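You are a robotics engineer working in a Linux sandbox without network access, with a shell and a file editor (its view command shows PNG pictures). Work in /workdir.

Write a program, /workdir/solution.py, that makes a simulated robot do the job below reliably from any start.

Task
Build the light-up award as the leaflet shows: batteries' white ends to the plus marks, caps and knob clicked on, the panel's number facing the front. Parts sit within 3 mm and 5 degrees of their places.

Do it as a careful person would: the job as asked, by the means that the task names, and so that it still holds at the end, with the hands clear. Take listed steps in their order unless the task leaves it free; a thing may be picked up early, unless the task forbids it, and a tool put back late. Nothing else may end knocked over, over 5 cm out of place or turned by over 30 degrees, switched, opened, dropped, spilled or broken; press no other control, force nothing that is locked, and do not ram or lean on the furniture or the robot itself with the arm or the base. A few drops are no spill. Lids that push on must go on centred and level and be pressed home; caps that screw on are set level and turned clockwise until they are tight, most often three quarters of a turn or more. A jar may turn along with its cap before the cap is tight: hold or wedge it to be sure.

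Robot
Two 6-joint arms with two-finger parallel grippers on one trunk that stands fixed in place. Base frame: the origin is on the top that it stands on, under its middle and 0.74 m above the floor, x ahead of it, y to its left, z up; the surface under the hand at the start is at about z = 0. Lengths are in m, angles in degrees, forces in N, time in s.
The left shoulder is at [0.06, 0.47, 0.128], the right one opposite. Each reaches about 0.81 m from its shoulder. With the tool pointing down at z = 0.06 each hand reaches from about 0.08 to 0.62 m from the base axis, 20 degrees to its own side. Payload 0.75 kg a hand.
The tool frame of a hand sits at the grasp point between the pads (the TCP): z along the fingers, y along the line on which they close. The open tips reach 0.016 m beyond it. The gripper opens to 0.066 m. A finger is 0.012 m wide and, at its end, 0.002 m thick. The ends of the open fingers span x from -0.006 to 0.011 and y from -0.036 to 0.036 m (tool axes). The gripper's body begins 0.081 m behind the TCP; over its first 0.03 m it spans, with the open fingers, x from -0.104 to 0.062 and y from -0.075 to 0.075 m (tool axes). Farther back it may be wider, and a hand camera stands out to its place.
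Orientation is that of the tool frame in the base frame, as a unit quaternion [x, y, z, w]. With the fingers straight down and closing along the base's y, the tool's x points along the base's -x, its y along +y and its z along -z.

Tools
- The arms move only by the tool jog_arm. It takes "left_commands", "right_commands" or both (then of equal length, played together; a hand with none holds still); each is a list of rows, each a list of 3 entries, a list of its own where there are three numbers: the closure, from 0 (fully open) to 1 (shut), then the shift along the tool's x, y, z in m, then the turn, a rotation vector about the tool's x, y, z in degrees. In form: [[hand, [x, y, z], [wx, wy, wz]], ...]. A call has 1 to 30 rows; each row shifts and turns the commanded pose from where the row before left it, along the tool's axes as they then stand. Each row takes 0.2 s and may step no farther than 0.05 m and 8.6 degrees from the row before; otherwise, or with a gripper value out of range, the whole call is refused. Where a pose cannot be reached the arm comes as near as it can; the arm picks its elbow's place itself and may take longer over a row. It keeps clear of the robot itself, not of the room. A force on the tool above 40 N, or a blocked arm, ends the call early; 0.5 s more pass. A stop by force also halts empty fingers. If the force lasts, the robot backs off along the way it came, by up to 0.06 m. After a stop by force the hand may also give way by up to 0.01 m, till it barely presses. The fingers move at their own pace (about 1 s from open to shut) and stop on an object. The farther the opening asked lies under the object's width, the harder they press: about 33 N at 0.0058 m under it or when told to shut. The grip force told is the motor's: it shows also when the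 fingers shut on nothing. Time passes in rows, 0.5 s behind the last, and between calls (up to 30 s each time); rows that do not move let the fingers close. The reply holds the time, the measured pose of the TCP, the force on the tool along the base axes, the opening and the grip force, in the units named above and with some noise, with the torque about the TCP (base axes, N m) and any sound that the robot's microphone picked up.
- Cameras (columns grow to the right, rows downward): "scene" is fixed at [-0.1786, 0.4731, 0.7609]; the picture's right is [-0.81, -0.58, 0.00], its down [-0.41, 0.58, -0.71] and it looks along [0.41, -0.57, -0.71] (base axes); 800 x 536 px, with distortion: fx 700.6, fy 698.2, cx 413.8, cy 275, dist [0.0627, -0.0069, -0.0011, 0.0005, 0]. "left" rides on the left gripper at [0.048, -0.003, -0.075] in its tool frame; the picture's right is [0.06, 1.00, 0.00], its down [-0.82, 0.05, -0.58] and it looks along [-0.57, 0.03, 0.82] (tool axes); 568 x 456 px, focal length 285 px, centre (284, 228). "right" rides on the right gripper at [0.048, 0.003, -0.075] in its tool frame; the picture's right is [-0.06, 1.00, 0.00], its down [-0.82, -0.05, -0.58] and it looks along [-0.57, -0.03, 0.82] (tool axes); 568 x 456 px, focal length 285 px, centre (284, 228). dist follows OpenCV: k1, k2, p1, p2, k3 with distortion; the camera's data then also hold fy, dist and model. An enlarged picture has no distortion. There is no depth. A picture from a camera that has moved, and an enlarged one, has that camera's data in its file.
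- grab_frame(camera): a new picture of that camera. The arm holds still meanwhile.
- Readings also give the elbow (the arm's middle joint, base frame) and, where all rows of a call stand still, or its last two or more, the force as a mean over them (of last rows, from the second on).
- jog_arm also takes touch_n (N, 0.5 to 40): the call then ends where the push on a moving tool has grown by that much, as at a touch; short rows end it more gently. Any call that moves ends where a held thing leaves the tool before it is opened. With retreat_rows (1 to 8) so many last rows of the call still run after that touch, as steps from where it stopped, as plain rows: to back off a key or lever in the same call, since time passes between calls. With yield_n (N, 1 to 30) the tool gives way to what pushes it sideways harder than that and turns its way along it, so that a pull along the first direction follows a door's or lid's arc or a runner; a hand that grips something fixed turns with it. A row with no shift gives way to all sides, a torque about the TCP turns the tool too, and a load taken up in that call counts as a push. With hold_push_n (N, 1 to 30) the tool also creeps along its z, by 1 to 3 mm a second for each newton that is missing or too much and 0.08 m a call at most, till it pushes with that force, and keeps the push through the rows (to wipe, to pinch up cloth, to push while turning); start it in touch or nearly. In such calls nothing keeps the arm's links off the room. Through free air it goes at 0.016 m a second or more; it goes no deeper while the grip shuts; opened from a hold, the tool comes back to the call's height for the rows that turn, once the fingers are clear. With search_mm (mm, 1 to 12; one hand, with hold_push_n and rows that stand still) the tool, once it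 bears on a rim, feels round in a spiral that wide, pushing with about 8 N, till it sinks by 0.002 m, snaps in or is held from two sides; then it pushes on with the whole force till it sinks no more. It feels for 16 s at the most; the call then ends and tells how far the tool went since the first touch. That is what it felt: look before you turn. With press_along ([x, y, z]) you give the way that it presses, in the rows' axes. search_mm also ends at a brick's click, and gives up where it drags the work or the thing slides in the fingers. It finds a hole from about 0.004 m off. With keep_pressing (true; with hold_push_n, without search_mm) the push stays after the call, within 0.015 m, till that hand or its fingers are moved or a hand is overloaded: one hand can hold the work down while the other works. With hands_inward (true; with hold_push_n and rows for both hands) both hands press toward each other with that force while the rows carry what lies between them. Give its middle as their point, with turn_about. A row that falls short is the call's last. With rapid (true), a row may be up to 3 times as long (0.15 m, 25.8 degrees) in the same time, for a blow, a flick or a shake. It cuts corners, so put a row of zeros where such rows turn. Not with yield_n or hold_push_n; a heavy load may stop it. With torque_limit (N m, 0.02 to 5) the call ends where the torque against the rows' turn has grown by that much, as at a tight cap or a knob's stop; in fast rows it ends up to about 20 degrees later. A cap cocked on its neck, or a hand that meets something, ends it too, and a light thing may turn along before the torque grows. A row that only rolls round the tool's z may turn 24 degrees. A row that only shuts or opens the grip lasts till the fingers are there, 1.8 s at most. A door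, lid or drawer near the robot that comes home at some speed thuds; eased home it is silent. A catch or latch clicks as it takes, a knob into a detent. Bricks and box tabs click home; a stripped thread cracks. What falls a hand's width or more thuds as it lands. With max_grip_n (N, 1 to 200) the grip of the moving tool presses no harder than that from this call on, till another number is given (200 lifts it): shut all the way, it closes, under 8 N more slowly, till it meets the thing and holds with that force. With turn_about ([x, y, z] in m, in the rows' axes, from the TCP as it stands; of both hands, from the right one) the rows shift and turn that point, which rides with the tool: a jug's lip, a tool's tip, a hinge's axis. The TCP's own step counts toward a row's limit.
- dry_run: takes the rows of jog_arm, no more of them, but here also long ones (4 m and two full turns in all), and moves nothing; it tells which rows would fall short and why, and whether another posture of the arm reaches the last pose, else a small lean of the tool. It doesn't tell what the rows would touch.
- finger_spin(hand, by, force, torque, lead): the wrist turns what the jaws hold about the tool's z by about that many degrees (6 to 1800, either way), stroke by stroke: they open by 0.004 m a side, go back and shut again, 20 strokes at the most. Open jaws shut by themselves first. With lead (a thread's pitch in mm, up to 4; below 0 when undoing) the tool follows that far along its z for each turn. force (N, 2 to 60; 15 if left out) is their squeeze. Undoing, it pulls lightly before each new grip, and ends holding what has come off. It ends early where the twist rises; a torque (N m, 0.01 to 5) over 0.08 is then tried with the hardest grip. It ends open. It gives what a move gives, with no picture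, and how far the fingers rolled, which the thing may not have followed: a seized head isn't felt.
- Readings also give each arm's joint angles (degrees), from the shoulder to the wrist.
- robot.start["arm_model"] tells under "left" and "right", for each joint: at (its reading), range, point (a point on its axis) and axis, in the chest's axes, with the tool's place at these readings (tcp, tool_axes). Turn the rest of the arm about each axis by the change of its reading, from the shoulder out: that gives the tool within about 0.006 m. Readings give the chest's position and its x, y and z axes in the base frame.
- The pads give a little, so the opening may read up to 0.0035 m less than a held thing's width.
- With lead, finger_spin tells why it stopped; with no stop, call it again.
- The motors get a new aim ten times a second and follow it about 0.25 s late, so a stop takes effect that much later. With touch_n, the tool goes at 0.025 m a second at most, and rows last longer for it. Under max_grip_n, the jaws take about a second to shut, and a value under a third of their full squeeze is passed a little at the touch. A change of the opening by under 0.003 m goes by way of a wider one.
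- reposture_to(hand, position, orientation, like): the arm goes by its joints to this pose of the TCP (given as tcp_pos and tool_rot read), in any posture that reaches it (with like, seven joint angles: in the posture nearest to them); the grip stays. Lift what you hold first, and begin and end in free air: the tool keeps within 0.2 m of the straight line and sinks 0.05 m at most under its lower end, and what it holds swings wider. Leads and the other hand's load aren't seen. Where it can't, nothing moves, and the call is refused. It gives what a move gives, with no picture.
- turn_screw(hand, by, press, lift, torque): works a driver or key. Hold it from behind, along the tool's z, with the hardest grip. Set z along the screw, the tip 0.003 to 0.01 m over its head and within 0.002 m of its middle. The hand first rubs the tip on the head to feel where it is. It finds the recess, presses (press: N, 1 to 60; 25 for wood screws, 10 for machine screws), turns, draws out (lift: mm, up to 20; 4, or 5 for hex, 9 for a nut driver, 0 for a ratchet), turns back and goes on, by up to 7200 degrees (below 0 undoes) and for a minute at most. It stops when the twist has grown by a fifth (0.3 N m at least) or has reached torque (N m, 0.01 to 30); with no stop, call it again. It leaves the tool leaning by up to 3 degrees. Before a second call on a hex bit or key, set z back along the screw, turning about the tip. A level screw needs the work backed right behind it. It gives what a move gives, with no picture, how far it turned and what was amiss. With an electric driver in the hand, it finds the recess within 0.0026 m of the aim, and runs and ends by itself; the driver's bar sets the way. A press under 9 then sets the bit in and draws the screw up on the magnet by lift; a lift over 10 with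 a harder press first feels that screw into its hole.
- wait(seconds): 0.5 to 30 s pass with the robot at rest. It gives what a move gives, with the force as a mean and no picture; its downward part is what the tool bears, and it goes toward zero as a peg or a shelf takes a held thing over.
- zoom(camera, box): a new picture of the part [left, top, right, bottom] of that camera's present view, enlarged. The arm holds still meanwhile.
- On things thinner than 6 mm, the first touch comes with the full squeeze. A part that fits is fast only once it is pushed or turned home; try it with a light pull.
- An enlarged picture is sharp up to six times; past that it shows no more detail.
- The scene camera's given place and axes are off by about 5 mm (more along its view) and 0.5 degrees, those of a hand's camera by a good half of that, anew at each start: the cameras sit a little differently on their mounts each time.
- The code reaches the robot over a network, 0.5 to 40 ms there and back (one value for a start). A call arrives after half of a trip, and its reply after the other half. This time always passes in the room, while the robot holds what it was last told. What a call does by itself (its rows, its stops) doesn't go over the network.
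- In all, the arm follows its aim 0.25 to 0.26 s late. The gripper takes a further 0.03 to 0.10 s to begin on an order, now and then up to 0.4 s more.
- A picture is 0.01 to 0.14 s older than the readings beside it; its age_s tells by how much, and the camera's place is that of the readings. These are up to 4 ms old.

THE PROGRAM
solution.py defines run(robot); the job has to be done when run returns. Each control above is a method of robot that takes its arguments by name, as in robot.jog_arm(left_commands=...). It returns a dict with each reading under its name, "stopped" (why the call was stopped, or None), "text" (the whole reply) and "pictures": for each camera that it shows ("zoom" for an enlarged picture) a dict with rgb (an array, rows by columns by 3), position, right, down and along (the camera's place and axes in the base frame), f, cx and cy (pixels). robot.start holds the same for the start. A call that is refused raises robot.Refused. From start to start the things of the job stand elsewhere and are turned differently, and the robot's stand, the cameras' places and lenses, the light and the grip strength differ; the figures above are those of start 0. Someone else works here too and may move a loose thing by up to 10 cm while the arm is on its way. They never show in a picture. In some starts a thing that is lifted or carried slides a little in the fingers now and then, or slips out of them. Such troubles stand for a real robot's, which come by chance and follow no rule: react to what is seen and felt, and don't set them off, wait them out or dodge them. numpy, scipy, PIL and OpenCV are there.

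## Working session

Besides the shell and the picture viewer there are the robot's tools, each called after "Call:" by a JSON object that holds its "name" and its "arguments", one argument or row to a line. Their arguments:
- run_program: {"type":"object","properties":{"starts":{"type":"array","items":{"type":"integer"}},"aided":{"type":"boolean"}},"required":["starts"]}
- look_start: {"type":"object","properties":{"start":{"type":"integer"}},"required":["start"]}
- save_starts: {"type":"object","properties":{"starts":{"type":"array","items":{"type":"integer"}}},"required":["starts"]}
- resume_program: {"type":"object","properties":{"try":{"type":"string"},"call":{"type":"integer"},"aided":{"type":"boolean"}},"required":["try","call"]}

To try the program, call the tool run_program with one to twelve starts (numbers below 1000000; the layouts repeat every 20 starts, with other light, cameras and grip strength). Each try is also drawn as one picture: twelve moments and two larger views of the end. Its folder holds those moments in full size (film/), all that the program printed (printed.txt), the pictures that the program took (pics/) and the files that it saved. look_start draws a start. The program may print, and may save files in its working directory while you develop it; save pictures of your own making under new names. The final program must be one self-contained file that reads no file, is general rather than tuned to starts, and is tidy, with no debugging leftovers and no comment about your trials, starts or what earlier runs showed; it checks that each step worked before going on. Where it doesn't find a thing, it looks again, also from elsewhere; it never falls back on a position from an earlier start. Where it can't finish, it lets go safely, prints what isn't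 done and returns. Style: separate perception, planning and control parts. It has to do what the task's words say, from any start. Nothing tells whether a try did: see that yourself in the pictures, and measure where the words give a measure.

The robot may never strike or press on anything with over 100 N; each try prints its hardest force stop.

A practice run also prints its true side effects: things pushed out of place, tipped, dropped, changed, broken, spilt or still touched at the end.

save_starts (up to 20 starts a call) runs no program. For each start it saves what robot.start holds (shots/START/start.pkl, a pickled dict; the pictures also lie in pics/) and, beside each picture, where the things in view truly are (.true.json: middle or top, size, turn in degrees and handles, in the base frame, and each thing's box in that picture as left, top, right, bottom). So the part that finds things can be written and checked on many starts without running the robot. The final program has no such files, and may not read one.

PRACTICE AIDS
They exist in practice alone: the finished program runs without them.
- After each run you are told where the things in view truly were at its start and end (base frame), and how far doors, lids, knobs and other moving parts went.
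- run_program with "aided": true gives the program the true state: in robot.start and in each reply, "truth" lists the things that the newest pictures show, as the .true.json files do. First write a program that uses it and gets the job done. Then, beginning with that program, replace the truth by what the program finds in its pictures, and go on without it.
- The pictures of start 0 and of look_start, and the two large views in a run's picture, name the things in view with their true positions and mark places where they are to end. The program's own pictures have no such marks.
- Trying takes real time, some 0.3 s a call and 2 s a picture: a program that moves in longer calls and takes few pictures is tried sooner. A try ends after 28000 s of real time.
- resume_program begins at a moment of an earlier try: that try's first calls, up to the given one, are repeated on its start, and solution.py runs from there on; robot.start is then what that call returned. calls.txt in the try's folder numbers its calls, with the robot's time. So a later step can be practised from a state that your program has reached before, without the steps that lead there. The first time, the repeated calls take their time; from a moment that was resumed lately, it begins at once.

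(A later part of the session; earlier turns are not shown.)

```bash
cd /workdir/dev && cat s11_parts.py s12_kinds.py
```

```text
def draw_bar():
    shape = Shape(2)
    shape.prism(rectangle(-6.8, 6.8, -59.8, 59.8), 0.6, 13.4, weight=0.6, foot=0.5)
    shape.prism(rectangle(-6.1, 6.1, -58.8, 58.8), 13.4, 15.85, weight=0.6, foot=0)
    for y in np.arange(-3.5, 4) * LED_PITCH:
        shape.ring(rectangle(-2, 2, y - 2, y + 2), LED_LEVEL, weight=1.5)
    return shape


def draw_rod():
    """The bar's outline, whichever way up it lies."""
    shape = Shape(2)
    shape.prism(rectangle(-7.3, 7.3, -59.8, 59.8), 0.3, 14.8, foot=0.5)
    return shape


def draw_battery():
    """Its white end, with the nub, points toward -y."""
    shape, lying = Shape(1.2), rot_x(math.pi / 2)
    shape.lathe([(6.7, -25.25), (7.2, -24.75), (7.25, 8.6), (7.25, 23.25), (6.75, 23.75)], (0, 2, 4), frame=lying)
    shape.lathe([(2.7, 23.75), (2.7, 25.25)], (1,), weights=(0.5, 0.5), frame=lying, sides=12)
    return shape


def draw_cover():
    shape = Shape(2.5)
    shape.prism(rounded(-50.95, 50.95, -94.9, 94.9, 8), 0.4, 7.95)
    shape.prism(rounded(6.1, 29.9, -59.9, 59.9, 4), 7.95, 21.9, foot=0.5)
    shape.ring(rectangle(14.44, 21.56, -50.85, 50.85), 21.9, pocket=True, weight=1.5)
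    for centre, radius in ((POSTS[0], 4.8), (POSTS[1], 4.8), (SHAFT, 4.2)):
        shape.ring(circle(*centre, radius, 16), 7.95, pocket=True, weight=2)
    return shape


def draw_cap():
    shape = Shape(1)
    shape.lathe([(9.52, 0), (9.52, 10), (8.06, 12.85)], sharp=(0, 2))
    return shape


def draw_knob():
    shape = Shape(1)
    shape.lathe([(11.35, 0), (11.35, 14.5), (10.08, 16.2)], sharp=(0, 2), weights=(0.5, 0.5, 1.5))
    return shape


def draw_panel():
    shape, face = Shape(3, see_through=True), UPRIGHT_FACE
    shape.prism(np.vstack([[(-50, 0), (50, 0)], circle(0, 84, 50, 48)[:25]]), -2.95, 2.95, frame=face)
    star = np.where(np.arange(10)[:, None] % 2, circle(0, 0, 10.8, 10), circle(0, 0, 27, 10))
    shape.ring(star @ rot_z(-math.pi / 2)[:2, :2] + [0, 95.7], 3.1, frame=face)
    shape.ring(rectangle(-36.2, 36.2, 35.5, 38.3), 3.1, frame=face)
    return shape


def draw_stand():
    shape = Shape(2.5)
    shape.prism(rectangle(-14, 14, -60, 60), 0, STAND_DEPTH)
    shape.ring(rectangle(-4, 4, -52.2, 52.2), STAND_DEPTH, pocket=True)
    return shape


def draw_leaflet():
    """Its frame stands under the middle of its lower edge; it leans back on a strut."""
    shape, face = Shape(8), rot_y(LEAFLET_LEAN) @ UPRIGHT_FACE
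    shape.prism(rectangle(-210, 210, 0, 297), -1, 0, frame=face)
    top = face @ [0, 297, 0]
    shape.solids = [Solid(np.array([(x, y, z) for y in (-210, 210) for x, z in ((0.5, 0), top[::2], (195, 0))]) * MM)]
    return shape


def draw_table():
    shape = Shape()
    shape.block(-1000, 1500, -1500, 1500, -100, 0)
    return shape


def draw_trunk():
    """The robot's mast and the feet of its arms."""
    shape = Shape()
    shape.solid(circle(0, 0, 60, 8), 0, 80)
    shape.solid(circle(0, 0, 42, 8), 0, 1000)
    for y in (-470, 470):
        shape.solid(circle(60, y, 108, 8), 0, 22)
        shape.solid(circle(60, y, 70, 8), 0, 170)
    return shape


def draw_board():
    """The board with its rails and pegs, in the base's frame."""
    shape = Shape()
    shape.block(*BOARD, -15, 0)
    for y in (-190, -300):
        shape.block(34, 116, y - 5, y + 5, 0, 8)
    for x, y in itertools.product((-23, -39, -73, -89), (183, 217)):
        shape.block(x - 2, x + 2, y - 3.5, y + 3.5, 0, 4)
    return shape


def draw_finger(side):
    """A finger in the tool's frame, with the jaws shut."""
    shape = Shape(1)
    tip = np.array([(-1.8, 0, 16.5), (8.5, 0, 16.5), (8.5, 1.9, 16.5), (-1.8, 1.9, 16.5)]) * [1, side, 1]
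    root = np.array([(-17, 3.4, -58), (28, 3.4, -58), (28, 22.5, -58), (-17, 22.5, -58)]) * [1, side, 1]
    inward, toward_camera = -Y_AXIS * side, unit([1, 0, 0.26])
    shape.edge(tip[0], tip[1], (inward, Z_AXIS), weight=2)
    shape.edge(tip[1], tip[2], (toward_camera, Z_AXIS), weight=4)
    shape.edge(tip[0], tip[0] + 0.4 * (root[0] - tip[0]), (inward, -X_AXIS))
    shape.edge(tip[2], tip[2] + 0.3 * (root[2] - tip[2]), (toward_camera, -inward))
    shape.solids.append(Solid(np.vstack([tip, root]) * MM))
    knuckle = np.array([(-18, -81), (22, -81), (29, -54), (29, -48), (25, -42), (-13, -42)])
    shape.solids.append(Solid(np.array([(x, y * side, z) for x, z in knuckle for y in (4, 28)]) * MM))
    shape.block(-22, 22, 4 * side, 42 * side, -81, -66)
    return shape


def draw_hand():
    """The gripper's body and its two camera housings, in the tool's frame."""
    shape = Shape()
    shape.block(-30, 32, -75, 75, -112, -81)
    shape.block(30, 64, -14, 14, -115, -78)
    shape.block(-115, -55, -24, 24, -145, -88)
    shape.block(-60, 35, -32, 32, -150, -100)
    shape.block(-35, 35, -35, 35, -235, -150)
    return shape


def draw_link():
    """An upper arm or a forearm, along z."""
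    shape = Shape()
    shape.block(-42, 42, -45, 45, -30, 320)
    return shape


TABLE, TRUNK, BOARD_SHAPE, HAND, LINK = draw_table(), draw_trunk(), draw_board(), draw_hand(), draw_link()
FINGERS = {side: draw_finger(side) for side in (-1, 1)}
FINGERTIPS = np.array([3.4, 0, 16.5]) * MM       # midway between the fingers' ends
FULL_OPENING = 0.066
DOWN = rot_y(math.pi)


def fingers_at(tool, opening):
    return [(finger, tool @ pose([0, side * opening / 2, 0])) for side, finger in FINGERS.items()]


def at(x=0, y=0, z=0, rotation=None):
    return pose(np.array([x, y, z]) * MM, rotation)


class Kind:
    """A kind of thing: its drawing, its look from above as (paint, outline) patches, the yaws at which that look is
    sought, and the poses in which the thing rests on the ground under it."""

    def __init__(self, name, shape, patches, yaws, rests):
        self.name, self.shape, self.patches, self.rests = name, shape, patches, rests
        self.yaws = np.array(yaws) * DEG
        corners = shape.corners()
        self.middle, self.size = (corners.min(axis=0) + corners.max(axis=0)) / 2, np.ptp(corners, axis=0)
        self.radius = np.linalg.norm(corners - self.middle, axis=1).max()

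    def overlaps(self, place, others):
        """Whether the middle of such a thing lies within the outline of one at any of some other places."""
        apart = [np.abs(apply(inverse(other) @ place, self.middle) - self.middle) for other in others]
        return any((offset < self.size / 2 + 2 * MM)[:2].all() for offset in apart)


class Part(Kind):
    """A kind of part of the kit.

    twins: the turns that leave the part as it is; seats: where it belongs, in the base's frame; lead_in: how far above
    its seat it first meets it; play: how far off it still goes in there, along x and y (mm) and about x, y and z
    (degrees); push: the force that sends it home; clicks: whether it is heard to snap in."""

    def __init__(self, *look, grips, twins, seats, lead_in, play, push, clicks=False):
        super().__init__(*look)
        self.grips = sorted(grips, key=lambda grip: grip.cost)
        self.twins, self.seats, self.lead_in = twins, seats, lead_in * MM
        self.play, self.push, self.clicks = play, push, clicks
        self.skin = self.shape.skin(8 * MM)
        self.foot, self.top = (np.r_[self.middle[:2], end(self.skin[:, 2])] for end in (min, max))


# The tool's pose in the part's frame, the part's width there, and the openings for taking it and for letting it go.
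Grip = collections.namedtuple('Grip', 'tool width taking leaving cost')


def pinches(width, depth, along=0, centre=(0, 0), yaw=90, gap=14, cost=0.0):
    """Grips from above with the fingertips at a depth and some way toward the camera, leaning by various tilts."""
    return [Grip(at(*centre, depth + 5 * abs(math.sin(tilt * DEG)), rot_z((yaw + side) * DEG) @ DOWN)
                 @ at(along, rotation=rot_y(tilt * DEG)) @ pose(-FINGERTIPS),
                 width * MM, (width + gap) * MM, (width + 0.6 * gap) * MM, cost + (tilt / 20) ** 2)
            for side in (0, 180) for tilt in (0, -10, 10, -20, 20, -28, 28, -35, 35, -42, 42)]


AS_IT_IS, HALF_TURN = at(), at(rotation=rot_z(math.pi))
ANY_YAW = [at(rotation=rot_z(yaw * DEG)) for yaw in range(0, 360, 15)]
BAR_ON_ITS_SIDE, BAR_UPSIDE_DOWN = at(-8, 0, 7, rot_y(90 * DEG)), at(0, 0, 16, rot_y(180 * DEG))

BASE_KIND = Kind('base', BASE, [('walnut', rectangle(-51, 51, -95, 95))], range(0, 180, 5), [AS_IT_IS, HALF_TURN])
LEAFLET = Kind('leaflet', draw_leaflet(), [('paper', rectangle(4, 14, -210, 210))], range(-30, 31, 2), [AS_IT_IS])
STAND = Kind('stand', draw_stand(), [('pine', rectangle(-14, 14, -60, 60))], range(0, 180, 10), [AS_IT_IS])
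ROD = Kind('LED bar', draw_rod(), [('white', rectangle(-7, 7, -60, 60))], range(0, 180, 6), [AS_IT_IS])
BAR = Part('LED bar', draw_bar(), [], [0], [AS_IT_IS],
           grips=pinches(14, 4, 12) + pinches(14, 4, 32, cost=0.5) + pinches(14, 4, -25, cost=2)
           + pinches(14, 4, 48, cost=2),
           twins=[AS_IT_IS, HALF_TURN], seats=[at(18, 0, FLOOR)], lead_in=6.5, play=(1, 1, 3, 5, 1), push=10)
BATTERY = Part('battery', draw_battery(), [('teal', rectangle(-7, 7, -9, 25)), ('white', rectangle(-7, 7, -24, -9))],
               range(0, 360, 12), [at(z=7.25)],
               grips=pinches(14.5, -4.5) + pinches(50.5, -4.5, yaw=0, cost=1) + pinches(14.5, -4.5, 15, cost=1)
               + pinches(14.5, -4.5, -15, cost=1),
               twins=[AS_IT_IS], seats=[at(-18, 27.5, 17.25), at(-18, -27.5, 17.25)], lead_in=10.5,
               play=(1, 1.1, 5, 6, 3), push=14, clicks=True)
COVER = Part('cover', draw_cover(), [('pine', rectangle(-51, 51, -95, 95))], range(0, 180, 5),
             [at(z=6), at(z=6) @ HALF_TURN],
             grips=pinches(24, 10.5, centre=(18, 0)), twins=[AS_IT_IS], seats=[at(z=RIM)], lead_in=16,
             play=(1, 1, 3, 4, 0.7), push=12)
CAP = Part('cap', draw_cap(), [('brass', circle(0, 0, 9.5))], [0], [AS_IT_IS],
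           grips=pinches(19, 3.5), twins=ANY_YAW, seats=[at(*post, 36) for post in POSTS], lead_in=8,
           play=(0.7, 0.7, 5, 5, 60), push=22, clicks=True)
KNOB = Part('knob', draw_knob(), [('dark', circle(0, 0, 11.4))], [0], [AS_IT_IS],
            grips=pinches(22.8, 5), twins=ANY_YAW, seats=[at(*SHAFT, 36)], lead_in=9,
            play=(0.7, 0.7, 5, 5, 60), push=22, clicks=True)
PANEL = Part('panel', draw_panel(), [], [0], [AS_IT_IS],
             grips=pinches(6, 85, gap=30), twins=[AS_IT_IS], seats=[at(18, 0, 22)], lead_in=28,
             play=(0.55, 0.85, 4, 4, 0.7), push=7)
ORDER = (BAR, BATTERY, COVER, CAP, KNOB, PANEL)
SOUGHT_AS = {BAR: ROD, PANEL: STAND}


class Thing:
    """Something on the table: its place, whether that is sure, and its seat in the base's frame once it is built in."""

    def __init__(self, kind):
        self.kind, self.place, self.sure, self.seat = kind, None, False, None


class Bench:
    """All that is known of the table."""

    def __init__(self):
        self.base, self.leaflet, self.stand = Thing(BASE_KIND), Thing(LEAFLET), Thing(STAND)
        self.parts = [Thing(kind) for kind in ORDER for _ in kind.seats]
        self.casts = {}

    def of_kind(self, kind):
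        return [thing for thing in self.parts if thing.kind is kind]

    def open_seats(self):
        """The kind and the number of each seat that is still empty, in the leaflet's order."""
        filled = [thing.seat[:3, 3] for thing in self.parts if thing.seat is not None]
        return [(kind, index) for kind in ORDER for index, seat in enumerate(kind.seats)
                if not any(np.allclose(seat[:3, 3], position, atol=1 * MM) for position in filled)]

    @property
    def covered(self):
        return self.of_kind(COVER)[0].seat is not None

    def placed(self, but=()):
        """The shapes of all known things, each with its pose."""
        return [(thing.kind.shape, thing.place) for thing in [self.base, self.leaflet, self.stand] + self.parts
                if thing.place is not None and thing not in but]

    def solids(self, but=()):
        board = [] if self.base.place is None else [(BOARD_SHAPE, self.base.place)]
        return [(TABLE, AS_IT_IS), (TRUNK, AS_IT_IS)] + board + self.placed(but)

    def screens(self):
        """What is left out of the pictures when things are sought."""
        return [(TRUNK, AS_IT_IS)] + ([] if self.leaflet.place is None else [(LEAFLET.shape, self.leaflet.place)])

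    def ground(self, flat):
        """The height of the table, the board or the base at each point."""
        if self.base.place is None:
            return np.full(flat.shape[:-1], BOARD_TOP)
        x, y = np.moveaxis((flat - self.base.place[:2, 3]) @ self.base.place[:2, :2], -1, 0) / MM
        on_board = (x > BOARD[0]) & (x < BOARD[1]) & (y > BOARD[2]) & (y < BOARD[3])
        on_base = (np.abs(x) < 51) & (np.abs(y) < 95)
        return BOARD_TOP * on_board + (RIM + 8 if self.covered else 2 * FLOOR) * MM * on_base

    def grounded(self, kind, place):
        """A roughly measured pose, set level on the ground; the cover may lean on a rail and is left as it is."""
        if kind is COVER:
            return place
        ground = self.ground(place[:2, 3]) if kind is not LEAFLET else 0.0
        return pose([*place[:2, 3], ground], rot_z(heading(place[:3, 1]) - math.pi / 2)) @ kind.rests[0]
```

```bash
cd /workdir/dev && cat s20_fit.py s22_find.py
```

```text
# ======================================================================================================================
# Perception: pictures, and fitting a shape's edges to them
# ======================================================================================================================

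class View:
    """A picture without distortion, and the pose of its camera (x right, y down, z along the view)."""

    def __init__(self, rgb, camera, focal, centre, valid=None, riders=(), source='scene'):
        self.rgb, self.camera, self.focal, self.centre = rgb, camera, focal, np.asarray(centre, float)
        self.source = source
        self.size = np.array(rgb.shape[1::-1])
        self.valid = np.ones(rgb.shape[:2], bool) if valid is None else valid
        self.riders = list(riders)       # shapes that stand in the way, placed in the camera's frame
        self.tones = cv2.GaussianBlur(rgb.astype(np.float32) + 25, (0, 0), 0.7)

    @classmethod
    def of(cls, picture, camera=None):
        if camera is None:
            camera = camera_pose(picture)
        rgb, centre = picture['rgb'], np.array([picture['cx'], picture['cy']]) - PIXEL_MIDDLE
        if picture.get('dist') is not None:
            lens = np.array([[picture['f'], 0, centre[0]], [0, picture.get('fy', picture['f']), centre[1]], [0, 0, 1]])
            square = lens.copy()
            square[1, 1] = picture['f']
            rgb = cv2.undistort(rgb, lens, np.asarray(picture['dist'], float), None, square)
        return cls(rgb, camera, picture['f'], centre)

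    @property
    def eye(self):
        return self.camera[:3, 3]

    def add_riders(self, riders):
        self.riders = self.riders + riders
        covered = np.zeros(self.valid.shape, np.uint8)
        for shape, place in riders:
            for solid in shape.solids:
                points = solid.ahead_of(place, 3 * MM)
                if len(points) > 2:
                    pixels = np.clip(self.centre + self.focal * points[:, :2] / points[:, 2:], -2e4, 2e4)
                    cv2.fillConvexPoly(covered, cv2.convexHull(pixels.astype(np.int32)), 1)
        self.valid = self.valid & (cv2.dilate(covered, np.ones((5, 5), np.uint8)) == 0)

    def without(self, placed):
        """The same view with the placed shapes masked out."""
        view = copy.copy(self)
        view.add_riders([(shape, inverse(self.camera) @ place) for shape, place in placed])
        return view

    def hidden(self, points, blockers=()):
        """Which points lie behind the riders or the given placed shapes."""
        hidden = np.zeros(len(points), bool)
        for shape, place in [(shape, self.camera @ place) for shape, place in self.riders] + list(blockers):
            local = inverse(place)
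            eye, local_points = apply(local, self.eye), apply(local, points)
            for solid in shape.solids:
                hidden |= solid.hides(eye, local_points, 0.4 * MM)
        return hidden

    def project(self, points):
        local = apply(inverse(self.camera), points)
        return self.centre + self.focal * local[..., :2] / np.maximum(local[..., 2:], 1e-4)

    def rays(self, pixels):
        flat = (np.asarray(pixels, float) - self.centre) / self.focal
        return unit(np.concatenate([flat, np.ones_like(flat[..., :1])], axis=-1)) @ self.camera[:3, :3].T

    def on_level(self, pixels, height):
        rays = self.rays(pixels)
        return self.eye + rays * (height - self.eye[2]) / np.minimum(rays[..., 2:], -1e-3)

    def frames(self, pixels, border=2):
        return ((pixels >= border) & (pixels <= self.size - 1 - border)).all(axis=-1)

    def shows(self, pixels, border=2):
        column, row = np.moveaxis(np.clip(pixels, 0, self.size - 1).round().astype(int), -1, 0)
        return self.frames(pixels, border) & self.valid[row, column]

    def pixel_size(self, point):
        return max((point - self.eye) @ self.camera[:3, 2], 1 * MM) / self.focal

    def coarser(self, point, pixel_size):
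        """The picture scaled down until a pixel covers about that much at a point."""
        factor = round(pixel_size / self.pixel_size(point))
        if factor < 2:
            return self
        columns, rows = self.size // factor
        rgb = cv2.resize(self.rgb[:rows * factor, :columns * factor], (columns, rows), interpolation=cv2.INTER_AREA)
        return View(rgb, self.camera, self.focal / factor, (self.centre + 0.5) / factor - 0.5,
                    self.valid[::factor, ::factor][:rows, :columns], self.riders, self.source)

    def sample(self, pixels, image=None):
        pixels = np.asarray(pixels, np.float32)
        grid = pixels.reshape(-1, pixels.shape[-2], 2)
        found = cv2.remap(self.tones if image is None else image, grid, None, cv2.INTER_LINEAR,
                          borderMode=cv2.BORDER_REPLICATE)
        return found.reshape(pixels.shape[:-1] + (-1,))

    def aimed_at(self, point, pixel_size, half):
        """The picture as a camera at the same place would take it, looking straight at a point."""
        ray = point - self.eye
        camera = pose(self.eye, turn_onto(self.camera[:3, 2], ray) @ self.camera[:3, :3])
        focal = np.linalg.norm(ray) / pixel_size
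        grid = np.moveaxis(np.mgrid[-half:half + 1, -half:half + 1][::-1], 0, -1) / focal
        pixels = self.project(apply(camera, np.concatenate([grid, np.ones_like(grid[..., :1])], axis=-1)))
        shrink = self.focal / focal
        source = cv2.GaussianBlur(self.rgb, (0, 0), 0.4 * shrink) if shrink > 1.5 else self.rgb
        return View(self.sample(pixels, source), camera, focal, (half, half), self.shows(pixels, 1))


PIXEL_MIDDLE = 0.5


def camera_pose(picture):
    axes = np.c_[picture['right'], picture['down'], picture['along']]
    return pose(picture['position'], Rotation.from_matrix(axes).as_matrix())


class EdgeSamples:
    """Points on the edges of a placed shape that a view should show, with their pixels and image normals."""

    def __init__(self, view, shape, place, blockers=(), apart=0.0):
        edges = shape.seen_edges(apply(inverse(place), view.eye))
        edges = edges[view.frames(view.project(apply(place, edges[:, :3])), 3)]
        edges = edges[~view.hidden(apply(place, edges[:, :3]), blockers)]
        pixels = view.project(apply(place, edges[:, :3]))
        along = view.project(apply(place, edges[:, :3] + 0.1 * MM * edges[:, 3:6])) - pixels
        keep = np.unique((pixels / apart).round(), axis=0, return_index=True)[1] if apart else slice(None)
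        self.points, self.pixels, self.weights = edges[keep, :3], pixels[keep], edges[keep, 13]
        self.along = unit(along[keep])
        self.across = self.along[:, ::-1] * [1, -1]

    def find_edges(self, view, reach):
        """For each point: how far across the edge the picture's best edge lies (pixels), and its contrast."""
        offsets = np.arange(-reach - 2, reach + 3)
        profile = sum(view.sample((self.pixels + side * self.along)[:, None] + offsets[:, None] * self.across[:, None])
                      for side in (-1.5, 0, 1.5)) / 3
        slope = np.linalg.norm(profile[:, 2:] - profile[:, :-2], axis=2)
        before, middle, after = slope[:, :-2], slope[:, 1:-1], slope[:, 2:]
        contrast = middle / profile[:, 2:-2].mean(axis=2)
        peaks = (middle >= before) & (middle > after) & (contrast > FAINT_EDGE)
        merit = peaks * np.sqrt(np.minimum(contrast, 0.6)) * np.exp(-(offsets[2:-2] / reach) ** 2)
        best = np.arange(len(merit)), merit.argmax(axis=1)
        fine = (before[best] - after[best]) / np.minimum(2 * (before[best] - 2 * middle[best] + after[best]), -1e-6)
        return offsets[2:-2][best[1]] + np.clip(fine, -0.5, 0.5), contrast[best] * peaks[best]


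FAINT_EDGE = 0.06


class Fit:
    """A fitted pose, the share of the shape's edges that were found there, and how well they pin the pose down."""

    def __init__(self, place, support, count, information):
        self.place, self.support, self.count, self.information = place, support, count, information

    def spread(self):
        return np.sqrt(np.diag(np.linalg.inv(self.information)))


def looseness(shift, tilt):
    """The information matrix of a guess that is good to so many metres and radians, along its own axes."""
    return np.diag(1 / np.r_[np.broadcast_to(shift, 3), np.broadcast_to(tilt, 3)] ** 2)


def edge_rates(view, samples, place):
    """How many pixels each sample moves across its edge for a unit step of the shape, in its own axes."""
    to_camera = inverse(view.camera) @ place
    local = apply(to_camera, samples.points)
    depthward = -(samples.across * local[:, :2]).sum(axis=1) / local[:, 2]
    by_shift = (np.c_[samples.across, depthward] * view.focal / local[:, 2:]) @ to_camera[:3, :3]
    return np.c_[by_shift, np.cross(samples.points, by_shift)]


def fit_shape(views, shape, start, belief, trust, blockers=(), reaches=(6, 4, 3, 2, 2)):
    """Moves a shape from its start until its edges lie on those of the views, held softly to a believed pose."""
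    place, information, found, expected = start, trust, 0.0, 0.0
    for reach in reaches:
        rates, misses, weights, expected = [np.zeros((0, 6))], [[]], [[]], 0.0
        for view in views:
            samples = EdgeSamples(view, shape, place, blockers)
            if len(samples.points):
                miss, contrast = samples.find_edges(view, reach)
                rates.append(edge_rates(view, samples, place))
                misses.append(miss)
                weights.append(samples.weights * np.minimum(contrast / (3 * FAINT_EDGE), 1))
                expected += samples.weights.sum()
        rates, misses, weights = np.vstack(rates), np.concatenate(misses), np.concatenate(weights)
        to_belief, step = step_between(place, belief), np.zeros(6)
        for _ in range(4):
            robust = weights / (1 + ((misses - rates @ step) / (0.4 * reach)) ** 2) ** 2
            scaled = rates * (robust / (0.5 + 0.25 * reach) ** 2)[:, None]
            information = trust + scaled.T @ rates
            step = np.linalg.solve(information, trust @ to_belief + scaled.T @ misses)
        place = stepped(place, step)
        found = weights[np.abs(misses - rates @ step) < 1.2].sum()
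    return Fit(place, found / max(expected, 1.0), expected, information)


def search_shape(view, shape, guesses, reach, pixel_size, blockers=(), keep=3):
    """Slides each guessed pose over the picture, up to a reach in metres; gives the best poses with their scores."""
    corners = apply(guesses[0], shape.corners())
    middle = corners.mean(axis=0)
    slide = int(reach / pixel_size)
    half = slide + int(1.15 * np.linalg.norm(corners - middle, axis=1).max() / pixel_size) + 4
    crop = view.aimed_at(middle, pixel_size, half)
    slopes = [cv2.Sobel(np.log(crop.tones), -1, *order, scale=0.25) for order in ((1, 0), (0, 1))]
    total = np.sqrt((slopes[0] ** 2 + slopes[1] ** 2).sum(axis=2)) + 1e-6
    usable = cv2.erode(crop.valid.astype(np.uint8), np.ones((5, 5), np.uint8)) > 0
    answers = []
    for angle in np.arange(8) * math.pi / 8:
        slope = np.linalg.norm(slopes[0] * math.cos(angle) + slopes[1] * math.sin(angle), axis=2)
        answer = cv2.GaussianBlur((slope / total) ** 8 * total ** 2 / (total ** 2 + 0.15 ** 2), (0, 0), 0.9)
        answers.append(np.pad(np.where(usable, answer, 0.1).astype(np.float32), slide))
    results = []
    for guess in guesses:
        samples = EdgeSamples(crop, shape, guess, blockers, apart=2.0)
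        bins = (np.arctan2(samples.across[:, 1], samples.across[:, 0]) * 8 / math.pi).round().astype(int) % 8
        score = np.zeros((2 * slide + 1,) * 2, np.float32)
        for (column, row), index in zip(samples.pixels.round().astype(int), bins):
            score += answers[index][row:row + 2 * slide + 1, column:column + 2 * slide + 1]
        score /= max(len(bins), 10)
        for _ in range(2):
            row, column = np.unravel_index(score.argmax(), score.shape)
            swing = turn_onto(crop.camera[:3, 2], crop.rays(crop.centre + [column - slide, row - slide]))
            results.append((float(score[row, column]), pose(view.eye, swing) @ pose(-view.eye) @ guess, guess))
            cv2.circle(score, (int(column), int(row)), 4, 0, -1)
    return sorted(results, key=lambda result: -result[0])[:keep]


def match_shape(view, shape, guesses, reach, trust, blockers=(), tries=3):
    """Finds a shape near one of the guessed poses: by sliding, then by a coarse fit, then by a fine one."""
    middle = apply(guesses[0], shape.corners().mean(axis=0))
    pixel_size = max(0.4 * shape.spacing * MM, view.pixel_size(middle))
    coarse = view.coarser(middle, pixel_size)
    fits = []
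    for _, start, guess in search_shape(view, shape, guesses, reach, pixel_size, blockers, tries):
        fits.append((fit_shape([coarse], shape, start, guess, trust, blockers, reaches=(6, 4, 3, 2, 2)), guess))
    fit, guess = max(fits, key=lambda pair: pair[0].support)
    if coarse is view:
        return fit
    fine = fit_shape([view.coarser(middle, pixel_size / 3)], shape, fit.place, guess, trust, blockers, (5, 3, 3))
    return Fit(fine.place, fit.support, fit.count, fine.information)


# ======================================================================================================================
# Perception: finding things by their paints, and confirming them by their edges
# ======================================================================================================================

CELL = 2 * MM
TABLE_AREA = (np.array([0.02, -0.72]), np.array([0.78, 0.72]))


def ramp(values, low, high):
    return np.clip((values - low) / (high - low), 0, 1)


def log_colours(tones):
    """Redness, yellowness and lightness, on scales on which the exposure and the colour cast only add a constant."""
    logs = np.log(tones - 15)
    return np.stack([logs[..., 0] - logs[..., 1], logs[..., 1] - logs[..., 2], logs.mean(axis=-1)], axis=-1)


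def colour_cast(views):
    """The redness and yellowness that a camera gives to grey things."""
    colours = np.vstack([log_colours(view.tones[::6, ::6][view.valid[::6, ::6]]) for view in views])
    colours = colours[(colours[:, 2] > math.log(80)) & (colours[:, 2] < math.log(200)), :2]
    cast = np.percentile(colours, 15, axis=0)
    for width in (0.1, 0.06, 0.04):
        cast = np.median(colours[np.linalg.norm(colours - cast, axis=1) < width], axis=0)
    return cast


def paint_share(paint, colours):
    """How much each colour, taken against the board's grey, looks like a paint."""
    red, yellow, light = np.moveaxis(colours, -1, 0)
    grey = 1 - ramp(np.hypot(red, yellow), 0.07, 0.15)
    return {'teal': lambda: ramp(-red, 0.06, 0.2),
            'brass': lambda: ramp(yellow, 0.38, 0.52),
            'pine': lambda: ramp(yellow, 0.2, 0.26) * (1 - ramp(yellow, 0.45, 0.55)),
            'walnut': lambda: ramp(red - yellow, 0.0, 0.07) * ramp(red, 0.1, 0.18),
            'white': lambda: grey * ramp(light, 0.12, 0.36),
            'paper': lambda: (1 - ramp(np.hypot(red, yellow), 0.1, 0.18)) * ramp(light, 0.1, 0.3),
            'dark': lambda: grey * ramp(-light, 0.12, 0.5)}[paint]()


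def stencil(outline, yaw, half):
    """Weights whose sum over a chart is high where an outline is filled and its surroundings are not."""
    inside = np.zeros((2 * half + 1,) * 2, np.uint8)
    corners = outline @ rot_z(yaw)[:2, :2].T * MM / CELL + half
    cv2.fillConvexPoly(inside, (corners[:, ::-1] * 16).round().astype(np.int32), 1, shift=4)
    apart = cv2.distanceTransform(1 - inside, cv2.DIST_L2, 3)
    around = (apart > 2) & (apart < 6)
    return (inside / inside.sum() - 1.2 * around / around.sum()).astype(np.float32)


def upright_trust(place, shift, tilt):
    """Like looseness, but with the doubts given along the room's axes."""
    axes = np.kron(np.eye(2), place[:3, :3])
    return axes.T @ looseness(shift, tilt) @ axes


def board_lightness(view, cast):
    """How light the board would look in a view."""
    pixels = np.argwhere(view.valid[::8, ::8])[:, ::-1] * 8
    flat = view.on_level(pixels, BOARD_TOP)[:, :2]
    on_table = ((flat > TABLE_AREA[0]) & (flat < TABLE_AREA[1])).all(axis=1)
    colours = log_colours(view.tones[pixels[:, 1], pixels[:, 0]])[on_table if on_table.any() else slice(None)]
    return np.percentile(colours[:, 2] - 0.15 * ramp(colours[:, 1] - cast[1], 0.05, 0.15), 45)


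class Chart:
    """Some views of the table, laid together as a map of colours in which things are sought."""

    HEIGHT = 11 * MM
    LEAST_PAINT, LEAST_SUPPORT = 0.12, 0.55

    def __init__(self, bench, views, area=TABLE_AREA, least_merit=0.0):
        self.views, self.screens, self.least_merit = views, bench.screens(), least_merit
        low, high = np.maximum(area[0], TABLE_AREA[0]), np.minimum(area[1], TABLE_AREA[1])
        flat = np.moveaxis(np.mgrid[low[0]:high[0]:CELL, low[1]:high[1]:CELL], 0, -1)
        self.ground = np.dstack([flat, bench.ground(flat)])
        self.layers, self.weights = [], np.full(flat.shape[:2], 1e-3)
        points = self.ground + Z_AXIS * self.HEIGHT
        for view in views:
            view = view.coarser(points.mean(axis=(0, 1)), CELL / 2).without(self.screens)
            pixels, cast = view.project(points), bench.casts[view.source]
            shown = view.shows(pixels)
            if shown.any():
                colours = log_colours(view.sample(pixels)[shown]) - np.r_[cast, board_lightness(view, cast)]
                weight = unit(points[shown] - view.eye)[:, 2] ** 4
                self.layers.append((shown, weight, colours.astype(np.float32)))
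                self.weights[shown] += weight

    def paint(self, name):
        total = np.zeros_like(self.weights)
        for shown, weight, colours in self.layers:
            total[shown] += weight * paint_share(name, colours)
        return (total / self.weights).astype(np.float32)

    def spots(self, kind):
        """The places where the paints look most like the kind: (score, frame on the ground), best first."""
        paints = [self.paint(name) for name, _ in kind.patches]
        extent = max(np.linalg.norm(outline, axis=1).max() for _, outline in kind.patches) * MM
        best, yaws = np.full(self.weights.shape, -1, np.float32), np.zeros(self.weights.shape)
        for yaw in kind.yaws:
            scores = [np.maximum(cv2.filter2D(paint, -1, stencil(outline, yaw, int(extent / CELL) + 7),
                                              borderType=cv2.BORDER_CONSTANT), 0)
                      for paint, (_, outline) in zip(paints, kind.patches)]
            score = scores[0] * (0.5 + 0.5 * scores[-1] if len(scores) > 1 else 1)
            yaws[score > best] = yaw
            best = np.maximum(best, score)
        while best.max() > self.LEAST_PAINT:
            index = np.unravel_index(best.argmax(), best.shape)
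            yield float(best[index]), pose(self.ground[index], rot_z(yaws[index]))
            apart = np.linalg.norm(self.ground[..., :2] - self.ground[index][:2], axis=2)
            best[apart < max(0.6 * extent, 0.014)] = -1

    def best_views(self, kind, place, count):
        """The views that show most of a placed thing, and show it largest."""
        points = apply(place, kind.shape.edges[::5, :3])

        def merit(view):
            shown = view.shows(view.project(points)) & ~view.hidden(points, self.screens)
            ray = place[:3, 3] - view.eye
            return shown.mean() ** 3 * view.focal * -unit(ray)[2] / np.linalg.norm(ray)

        merits = np.array([merit(view) for view in self.views])
        return [self.views[index] for index in np.argsort(-merits)[:count] if merits[index] > 0]

    def confirm(self, kind, spot):
        """The best fit of the kind's edges near a spot."""
        yaws = (0, -4 * DEG, 4 * DEG) if len(kind.yaws) > 1 else (0,)
        guesses = [spot @ pose(rotation=rot_z(yaw)) @ rest for rest in kind.rests for yaw in yaws]
        trust = upright_trust(guesses[0], [0.02, 0.02, 0.004], np.array([2, 2, 10]) * DEG)
        fits = [match_shape(view, kind.shape, guesses, 0.008 + 0.1 * kind.radius, trust, self.screens)
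                for view in self.best_views(kind, guesses[0], 2)]
        return max(fits, key=lambda fit: fit.support * fit.count, default=None)

    def find(self, kind, taken=()):
        """The fit of the likeliest thing of a kind that is at none of the taken places, or None."""
        best, best_merit = None, self.least_merit
        free = ((score, spot) for score, spot in self.spots(kind) if not kind.overlaps(spot, taken))
        for score, spot in itertools.islice(free, 5):
            if score <= best_merit:
                break
            fit = self.confirm(kind, spot)
            if fit is None or fit.support < self.LEAST_SUPPORT or kind.overlaps(fit.place, taken):
                continue
            if score * fit.support ** 2 > best_merit:
                best, best_merit = fit, score * fit.support ** 2
        return best


def measure(view, shape, guess, reach, trust, blockers=(), turns=((0, 0, 0),)):
    """Finds a shape within a reach of a guessed pose, trying it turned about its middle (degrees, the room's axes)."""
    middle = apply(guess, shape.corners().mean(axis=0))
    guesses = [pose(middle, turn(np.array(degrees) * DEG)) @ pose(-middle) @ guess for degrees in turns]
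    return match_shape(view, shape, guesses, reach, trust, blockers)


def led_glow(view, place):
    """How strongly the row of yellow LEDs shows on a bar at a pose; not a number where that face is out of sight."""
    along = np.arange(-4 * LED_PITCH, 4 * LED_PITCH)
    points = apply(place, np.array([[(x, y, LED_LEVEL) for y in along] for x in (-1.5, 0, 1.5)]) * MM)
    pixels = view.project(points)
    shown = view.shows(pixels)
    if shown.mean() < 0.6 or unit(view.eye - points.mean(axis=(0, 1))) @ place[:3, 2] < 0.35:
        return math.nan
    yellow = log_colours(view.sample(pixels))[..., 1]
    return abs((shown * (yellow - yellow[shown].mean()) * np.exp(2j * math.pi * along / LED_PITCH)).sum()) / shown.sum()


def wrong_way_round(view, place):
    """Whether a battery shows its teal end where its white one should be."""
    spots = np.array([[(x, end * y, 5) for x in (-3, 0, 3) for y in range(12, 22)] for end in (-1, 1)]) * MM
    white_end, teal_end = log_colours(view.sample(view.project(apply(place, spots))))[..., 0].mean(axis=1)
    return white_end < teal_end - 0.05


def upright(kind, place):
    """The pose of a thing, with a battery's arbitrary roll taken out."""
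    if kind is not BATTERY:
        return place
    return place @ pose(rotation=rot_y(math.atan2(place[2, 0], place[2, 2])))
```

```bash
cd /workdir/dev && cat s40_hand.py s50_crew.py
```

```text
# ======================================================================================================================
# Control: one soft arm with its gripper and camera
# ======================================================================================================================

class Setback(Exception):
    """A step did not go as planned; the job looks again and repeats it."""


def tolerance(shift, tilt, frame=AS_IT_IS):
    """Scales a pose error to shares of so many millimetres along a frame's axes, and so many degrees about them."""
    limits = np.r_[np.broadcast_to(shift, 3) * MM, np.broadcast_to(tilt, 3) * DEG]
    return np.kron(np.eye(2), frame[:3, :3].T) / limits[:, None]


class Hand:
    """Moves an arm in true poses: it keeps track of the command and of the joints' friction."""

    PLAY = np.array([0.3, 2.1, 0.7, 0.4, 0.55, 0.4]) * DEG          # a turning joint trails its command by half of this
    SLACK = np.array([0.1, 0.8, 0.2, 0.12, 0.16, 0.12]) * DEG       # half of what a command surely has to make up
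    SCATTER = np.array([0.04, 0.13, 0.1, 0.1, 0.12, 0.12]) * DEG    # a nudged joint sticks and slips by about this
    DROOP = np.array([0, 0.3, 0.2, 0, 0, 0]) * DEG
    STIFFNESS = np.array([90, 430, 400, 80, 73, 20])                # N m / rad
    SHOULDER_FRICTION = 1.7                                         # N m, as it shows in the force reading
    FINE_JOINTS = (0, 3, 4, 5)                                      # shoulder and elbow move in larger jerks
    TOUCH = 4.0                                                     # N
    ENTERED = 2.5 * MM                                              # a part so far below a rim is surely past it

    def __init__(self, robot, side):
        self.robot, self.side = robot, side
        self.arm = Arm(side, robot.start)
        self.partner, self.snaps = None, 0
        self.take(robot.start)
        self.command, self.way, self.lost = self.reading.copy(), np.zeros(6), False
        self.closure = 0.0
        self.lens = View.of(robot.start['pictures'][side])
        self.given_mount = inverse(self.arm.tool(self.reading)) @ self.lens.camera
        self.arm.mount = self.given_mount.copy()
        self.held, self.hold = None, None       # the thing in the fingers, and its pose in the tool's frame
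        self.grip, self.taken_at = None, None   # how it was taken, and where the tool then stood

    # ---- readings

    def take(self, reply):
        """Keeps a reply's readings; joints and pose, each rounded, together give finer joint angles."""
        tool = pose(reply[f'{self.side}_tcp_pos'], Rotation.from_quat(reply[f'{self.side}_tool_rot']).as_matrix())
        self.reading = self.arm.refined(self.arm.from_reading(reply[f'{self.side}_joint angles']), tool,
                                        looseness(0.07 * MM, 0.05 * DEG))
        self.width = reply[f'{self.side}_width']
        self.force = np.array(reply.get(f'{self.side}_mean force', reply[f'{self.side}_force']))

    @property
    def joints(self):
        return self.reading + self.arm.offsets

    @property
    def tool(self):
        return self.arm.tool(self.joints)

    @property
    def bearing(self):
        """The force with which the tool bears down on something, beyond what the shoulder's friction explains."""
        lever = self.arm.rates(self.joints)[:3, 1]
        return (-lever @ self.force - self.SHOULDER_FRICTION) / max(abs(lever[2]), 0.1)

    def body(self):
        points, _, tool = self.arm.chain(self.joints)
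        links = [(LINK, pose(start, turn_onto(Z_AXIS, end - start))) for start, end in (points[1:3], points[2:4])]
        return [(HAND, tool)] + fingers_at(tool, self.width) + links

    def load(self):
        return [(self.held.kind.shape, self.tool @ self.hold)] if self.held else []

    # ---- pictures

    def look(self, box=None):
        if box is None:
            picture = self.robot.grab_frame(camera=self.side)['pictures'][self.side]
        else:
            picture = self.robot.zoom(camera=self.side, box=box)['pictures']['zoom']
        self.reading = self.arm.refined(self.reading, camera_pose(picture) @ inverse(self.given_mount),
                                        looseness(0.01 * MM, 0.005 * DEG))
        return HandView(picture, self.arm, self.reading, self.width)

    def look_at(self, points, margin):
        """A picture of some points and a margin around them, enlarged as far as they allow."""
        self.lens.camera, size = self.tool @ self.arm.mount, self.lens.size
        pixels, border = self.lens.project(points), margin / self.lens.pixel_size(points.mean(axis=0))
        low, high = np.clip([pixels.min(axis=0) - border, pixels.max(axis=0) + border], 0, size)
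        share = max(((high - low) / size).max(), 1 / 6)
        if share > 0.85:
            return self.look()
        corner = np.clip((low + high - share * size) / 2, 0, (1 - share) * size)
        return self.look([int(value) for value in (*corner, *(corner + share * size))])

    def share_seen(self, tool, points, screens):
        """How many of some points the camera would show from a tool pose."""
        self.lens.camera = tool @ self.arm.mount
        hidden = self.lens.hidden(points, fingers_at(tool, self.width) + screens)
        return (self.lens.frames(self.lens.project(points), 12) & ~hidden).mean()

    # ---- moves

    def send(self, commands, rest=1, **options):
        """Plays a list of commanded postures as rows, then so many rows that stand still."""
        rows, tool = [], self.arm.tool(self.command)
        for joints in commands:
            goal = self.arm.tool(joints)
            step = step_between(tool, goal)
            count = math.ceil(max(np.linalg.norm(step[:3]) / 0.045, np.linalg.norm(step[3:]) / (8.4 * DEG), 1e-6))
            for part in [blend(tool, goal, (index + 1) / count) for index in range(count)]:
                step = step_between(tool, part)
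                rows.append([self.closure, step[:3].tolist(), (step[3:] / DEG).tolist()])
                tool = part
            self.command = joints
        rows += [[self.closure, [0, 0, 0], [0, 0, 0]]] * rest
        for first in range(0, len(rows), 30):
            reply = self.robot.jog_arm(**{f'{self.side}_commands': rows[first:first + 30]}, **options)
            self.take(reply)
            self.partner.take(reply)        # an arm that stands still creeps toward its command
            self.snaps += any(sound in str(reply.get('heard')) for sound in ('snap', 'click'))
            trouble = reply['stopped'] or next((text for name, text in reply.items() if 'out of reach' in name), None)
            if trouble:
                self.command, self.way, self.lost = self.reading.copy(), np.zeros(6), True
                raise Setback(f'the {self.side} arm stopped: {trouble}')

    def follow(self, *legs):
        """Runs along lists of postures, pausing between them, each joint commanded ahead by what friction takes."""
        commands, before = [], self.joints
        for leg in legs:
            for joints in leg:
                self.way = np.where(np.abs(joints - before) > 0.05 * DEG, np.sign(joints - before), self.way)
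                commands.append(joints - self.arm.offsets - self.DROOP + 0.45 * self.way * self.PLAY)
                before = joints
            commands.append(commands[-1])
        self.send(commands)
        if self.bearing < 2:
            self.command = self.command + (0.9 if self.lost else 0.2) * (self.joints - before)
            self.lost = False

    def slide(self, goal):
        path = straight_path(self.arm, self.joints, goal)
        if path is None:
            raise Setback(f'the {self.side} arm cannot reach its goal')
        self.follow(path)

    def rise(self, height):
        self.slide(raised(self.tool, height))

    def nudge(self, change):
        """Turns joints by small amounts. One that turns back is first taken through most of its friction; the others,
        but for the shoulder, have the strain taken off, so that their friction holds them where they are."""
        way = np.where(np.abs(change) > 0.01 * DEG, np.sign(change), self.way * np.eye(6)[1])
        slack, self.way = (way - self.way) * self.SLACK, way
        self.send([self.command + change + slack], rest=2)

    def miss(self, goal, point, height=0.0):
        """How far a point on the tool is from standing a height above its place in a goal, and how each joint changes
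        that. Above is meant along the shoulder's arc, so that the shoulder alone can bring it down on the goal."""
        rates, up = self.arm.rates(self.joints, point), np.eye(6)[2]
        slant = np.eye(6) - np.outer(rates[:, 1] / rates[2, 1] - up, up)
        return slant @ difference(self.tool, goal, point) + up * height, slant @ rates

    def height_over(self, goal, point):
        return -difference(self.tool, goal, point)[2]

    def correct(self, goal, point, scale, height=0.0, joints=range(6)):
        """Nudges as few of some joints as will do to bring the miss down."""
        error, rates = (scale @ value for value in self.miss(goal, point, height))
        sets = [np.isin(range(6), chosen) for count in range(1, 7) for chosen in itertools.combinations(joints, count)]
        changes = [np.linalg.lstsq(rates * used, error, rcond=1e-6)[0] * used for used in sets]
        left = [np.sum((error - rates @ change) ** 2) + 0.5 * np.sum((rates * self.SCATTER * used) ** 2)
                for used, change in zip(sets, changes)]
        self.nudge(changes[np.argmin(left)])

    def home_in(self, goal, point, scale, height=0.0, joints=range(6)):
        for _ in range(3):
            if np.linalg.norm(scale @ self.miss(goal, point, height)[0]) > 1 and self.bearing < self.TOUCH:
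                self.correct(goal, point, scale, height, joints)

    def aim(self, goal, point, scale, height):
        """Goes to a height above a goal, and corrects what it misses it by."""
        self.slide(raised(goal, height + 1 * MM))
        self.home_in(goal, point, scale, height)

    def sink(self, left):
        """Lowers the tool by the shoulder alone, by a safe share of the way that is left."""
        step = np.clip(0.6 * left, 1.5 * MM, 4 * MM) if self.bearing < 1.5 else 1 * MM
        self.nudge(np.eye(6)[1] * step / -self.arm.rates(self.joints)[2, 1])

    def sink_to(self, goal, point, height):
        """Sinks until the tool is no higher than that above a goal, or is held up; gives the height that it reached."""
        for _ in range(15):
            if self.height_over(goal, point) > height and self.bearing < self.TOUCH:
                self.sink(self.height_over(goal, point) - height)
        return self.height_over(goal, point)

    def feel_in(self, goal, point, play, rounds=50):
        """Brings a held part into the opening that it meets at a goal. It sinks while it is lined up, is aimed anew
        while it is not, and never bears hard on the rim. False if it stays out."""
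        for count in range(rounds):
            height = self.height_over(goal, point)
            if height < -self.ENTERED:
                return True
            allowed = 0.6 + 0.5 * count / rounds + max(height / self.ENTERED - 1, 0)
            if height < -0.6 * self.ENTERED or np.linalg.norm(play @ self.miss(goal, point)[0]) < allowed:
                if self.bearing > 1.4 * self.TOUCH:
                    break
                self.sink(height + self.ENTERED)
            elif self.bearing > self.TOUCH:
                self.ease_off()
            else:
                self.correct(goal, point, play, joints=self.FINE_JOINTS)
        return False

    def push_down(self, force, floor):
        """Moves the tool straight down until it bears with a force or something snaps, though not below a floor."""
        snaps = self.snaps
        for _ in range(40):
            if self.bearing >= force or self.tool[2, 3] < floor or self.snaps > snaps:
                break
            rates = self.arm.rates(self.joints)
            if self.bearing < self.TOUCH:
                change = np.linalg.solve(rates, np.eye(6)[2] * -3 * MM)
            else:
                change = -rates[2] * min(force + 2 - self.bearing, 8) / self.STIFFNESS
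            self.send([self.command + change], rest=2)
        self.ease_off()

    def ease_off(self):
        for _ in range(3):
            if self.bearing > self.TOUCH:
                self.send([self.command + self.arm.rates(self.joints)[2] * self.bearing / self.STIFFNESS], rest=2)

    # ---- the gripper

    def open_to(self, width):
        self.held = None
        self.closure = float(np.clip(1 - width / FULL_OPENING, 0, 1))
        self.send([], rest=2)

    def shut(self):
        self.closure = 1.0
        self.send([], rest=3)

    def still_holds(self):
        self.send([], rest=3)
        return self.width > 3 * MM


# ======================================================================================================================
# Control: both arms at the table, getting about and looking around
# ======================================================================================================================

class Crew:
    """The two hands: one works while the other waits to the side, or watches."""

    def __init__(self, robot, bench):
        self.bench = bench
        left, right = self.hands = [Hand(robot, side) for side in ('left', 'right')]
        left.partner, right.partner = right, left
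        self.arms = [hand.arm for hand in self.hands]

    def nearest_first(self, point):
        return sorted(self.hands, key=lambda hand: np.linalg.norm(hand.arm.shoulder - point))

    def mover(self, hand, shunned=()):
        other = hand.partner
        obstacles = Obstacles(self.bench.solids(but=[hand.held, other.held]), [*other.body(), *other.load(), *shunned])
        return Mover(hand.arm, obstacles, hand.width, apply(hand.hold, hand.held.kind.skin) if hand.held else None)

    def try_going(self, hand, tool):
        goal = hand.arm.reach(tool, -2 * DEG)
        legs = goal is not None and self.mover(hand).route(hand.joints, goal)
        if legs:
            hand.follow(*legs)
        return bool(legs)

    def go(self, hand, tool):
        if not self.try_going(hand, tool):
            self.park(hand.partner)
            self.park(hand)
            if not self.try_going(hand, tool):
                raise Setback(f'the {hand.side} arm finds no free way')

    def park(self, hand):
        place = pose([0.27, hand.arm.shoulder[1], 0.28], DOWN)
        if np.linalg.norm(difference(hand.tool, place)[:3]) > 0.04:
            self.try_going(hand, place)

    def tour(self, hand, tools, count=99):
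        """Pictures from up to so many of some poses."""
        self.park(hand.partner)
        if not self.try_going(hand, raised(hand.tool, 0.03 if hand.tool[2, 3] < 0.1 else 0)):
            self.park(hand)
        hand.open_to(FULL_OPENING)
        return list(itertools.islice((hand.look() for tool in tools if self.try_going(hand, tool)), count))

    def view_from(self, hand, points, screens, *angles, shunned=()):
        """Takes a hand to a vantage from which nothing screens some points; False if there is none."""
        poses = vantage_poses(self.mover(hand, shunned), (points.min(axis=0) + points.max(axis=0)) / 2, *angles)
        clear = (tool for tool in poses if hand.share_seen(tool, points, screens) > 0.9)
        return any(self.try_going(hand, tool) for tool in itertools.islice(clear, 8))


class Scout:
    """Calibrates the arms and finds the things."""

    LED_GLOW = 0.015
    BAR_RESTS = (AS_IT_IS, BAR_ON_ITS_SIDE, HALF_TURN @ BAR_ON_ITS_SIDE, BAR_UPSIDE_DOWN)       # the likeliest first

    def __init__(self, crew):
        self.crew, self.bench = crew, crew.bench
        self.chance = np.random.default_rng(0)

    def survey(self):
        for hand in self.crew.hands:
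            self.crew.park(hand)
        tours = [self.crew.tour(hand, survey_poses(hand.arm)) for hand in self.crew.hands]
        for hand, views in zip(self.crew.hands, tours):
            self.bench.casts[hand.side] = colour_cast(views)
        calibration = self.calibrate_roughly(tours)
        views = tours[0] + tours[1]
        self.place_fixtures(views)
        for hand in self.crew.hands[::-1]:
            for count in (2, 5, 3, 3):
                if calibration.count(hand.arm) < 6 or count in (2, 5):
                    for view in self.look_over(hand, self.bench.base.place[:3, 3], count):
                        calibration.sight(view, calibration.base)
                        views.append(view)
                    calibration.solve()
        self.bench.base.place = calibration.base
        self.place_fixtures(views)
        self.place_parts(self.bench.parts, Chart(self.bench, views))

    def look_over(self, hand, target, count):
        return self.crew.tour(hand, varied_poses(hand.arm, target, self.chance), count)

    def calibrate_roughly(self, tours):
        for _ in range(3):
            fits = [Chart(self.bench, views).find(BASE_KIND) for views in tours]
            if any(fits):
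                break
            for hand, views in zip(self.crew.hands, tours):
                views += self.look_over(hand, self.chance.uniform([0.2, -0.15, 0], [0.4, 0.15, 0]), 4)
        else:
            raise Setback('the base is not to be seen')
        best = max(filter(None, fits), key=lambda fit: fit.support * fit.count)
        calibration = Calibration(self.crew.arms, best.place)
        for fit, views in zip(fits, tours):
            calibration.fingers[views[0].arm] = sight_fingers(views)
            for view in views:
                calibration.sight(view, (fit or best).place)
        calibration.solve()
        self.bench.base.place = calibration.base
        return calibration

    def place_fixtures(self, views):
        for view in views:
            view.repose()
        self.bench.leaflet.place = None
        for thing in (self.bench.leaflet, *self.bench.of_kind(PANEL)):
            self.place(thing, Chart(self.bench, views))

    def place(self, thing, chart):
        taken = [other.place for other in self.bench.of_kind(thing.kind) if other is not thing and other.sure]
        fit = chart.find(SOUGHT_AS.get(thing.kind, thing.kind), taken)
        thing.sure = fit is not None
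        if fit:
            thing.place = self.bench.grounded(thing.kind, fit.place)
        if thing.kind is PANEL:
            self.bench.stand.place = thing.place

    def place_parts(self, parts, chart):
        for thing in parts:
            self.place(thing, chart)
        for thing in parts:
            if thing.kind is BAR and thing.sure:
                self.find_leds(thing, chart.best_views(ROD, thing.place, 5))

    def search(self, thing):
        """Looks for a part around where it was last seen, then all over the table."""
        if thing.place is not None:
            last = thing.place[:3, 3]
            views = self.look_over(self.crew.nearest_first(last)[0], last, 4)
            self.place_parts([thing], Chart(self.bench, views, (last[:2] - 0.2, last[:2] + 0.2), least_merit=0.18))
        if not thing.sure:
            views = []
            for hand in self.crew.hands:
                aside = self.chance.uniform([-0.03, -0.04, 0], [0.03, 0.04, 0.03])
                views += self.crew.tour(hand, [shifted(tool, aside) for tool in survey_poses(hand.arm)])
            self.place_parts([thing], Chart(self.bench, views))
        if not thing.sure:
            raise Setback(f'the {thing.kind.name} is not to be seen')

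    def find_leds(self, bar, views):
        """Finds out which way up the bar lies: by the face that shows its LEDs, or else by those that show none."""
        glows, bar.sure = np.full(len(self.BAR_RESTS), math.nan), False
        for view in itertools.chain(views, self.looks_around(bar)):
            fit = measure(view, ROD.shape, bar.place, 12 * MM, looseness([0.01, 0.01, 0.003], 1 * DEG))
            if fit.support > 0.5:
                glows = np.fmax(glows, [led_glow(view, fit.place @ rest) for rest in self.BAR_RESTS])
            if (glows > self.LED_GLOW).any():
                break
        likeliest = np.where(np.isnan(glows), self.LED_GLOW, glows).argmax()
        bar.place, bar.sure = bar.place @ self.BAR_RESTS[likeliest], True

    def looks_around(self, bar):
        """Close pictures of the bar's top and of both its sides, as far as a hand can get them."""
        points, across = apply(bar.place, BAR.skin), heading(bar.place[:3, 0])
        for side, dips in ((0, (45, 55, 35)), (180, (45, 55, 35)), (90, (80, 70))):
            azimuths = across + (side + np.array([0, -20, 20, -35, 35])) * DEG
            for hand in self.crew.nearest_first(bar.place[:3, 3]):
                self.crew.park(hand.partner)
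                if self.crew.view_from(hand, points, self.bench.placed(but=[bar]), azimuths, np.array(dips) * DEG,
                                       (0.2, 0.27)):
                    yield hand.look_at(points, 0.025)
                    break
```

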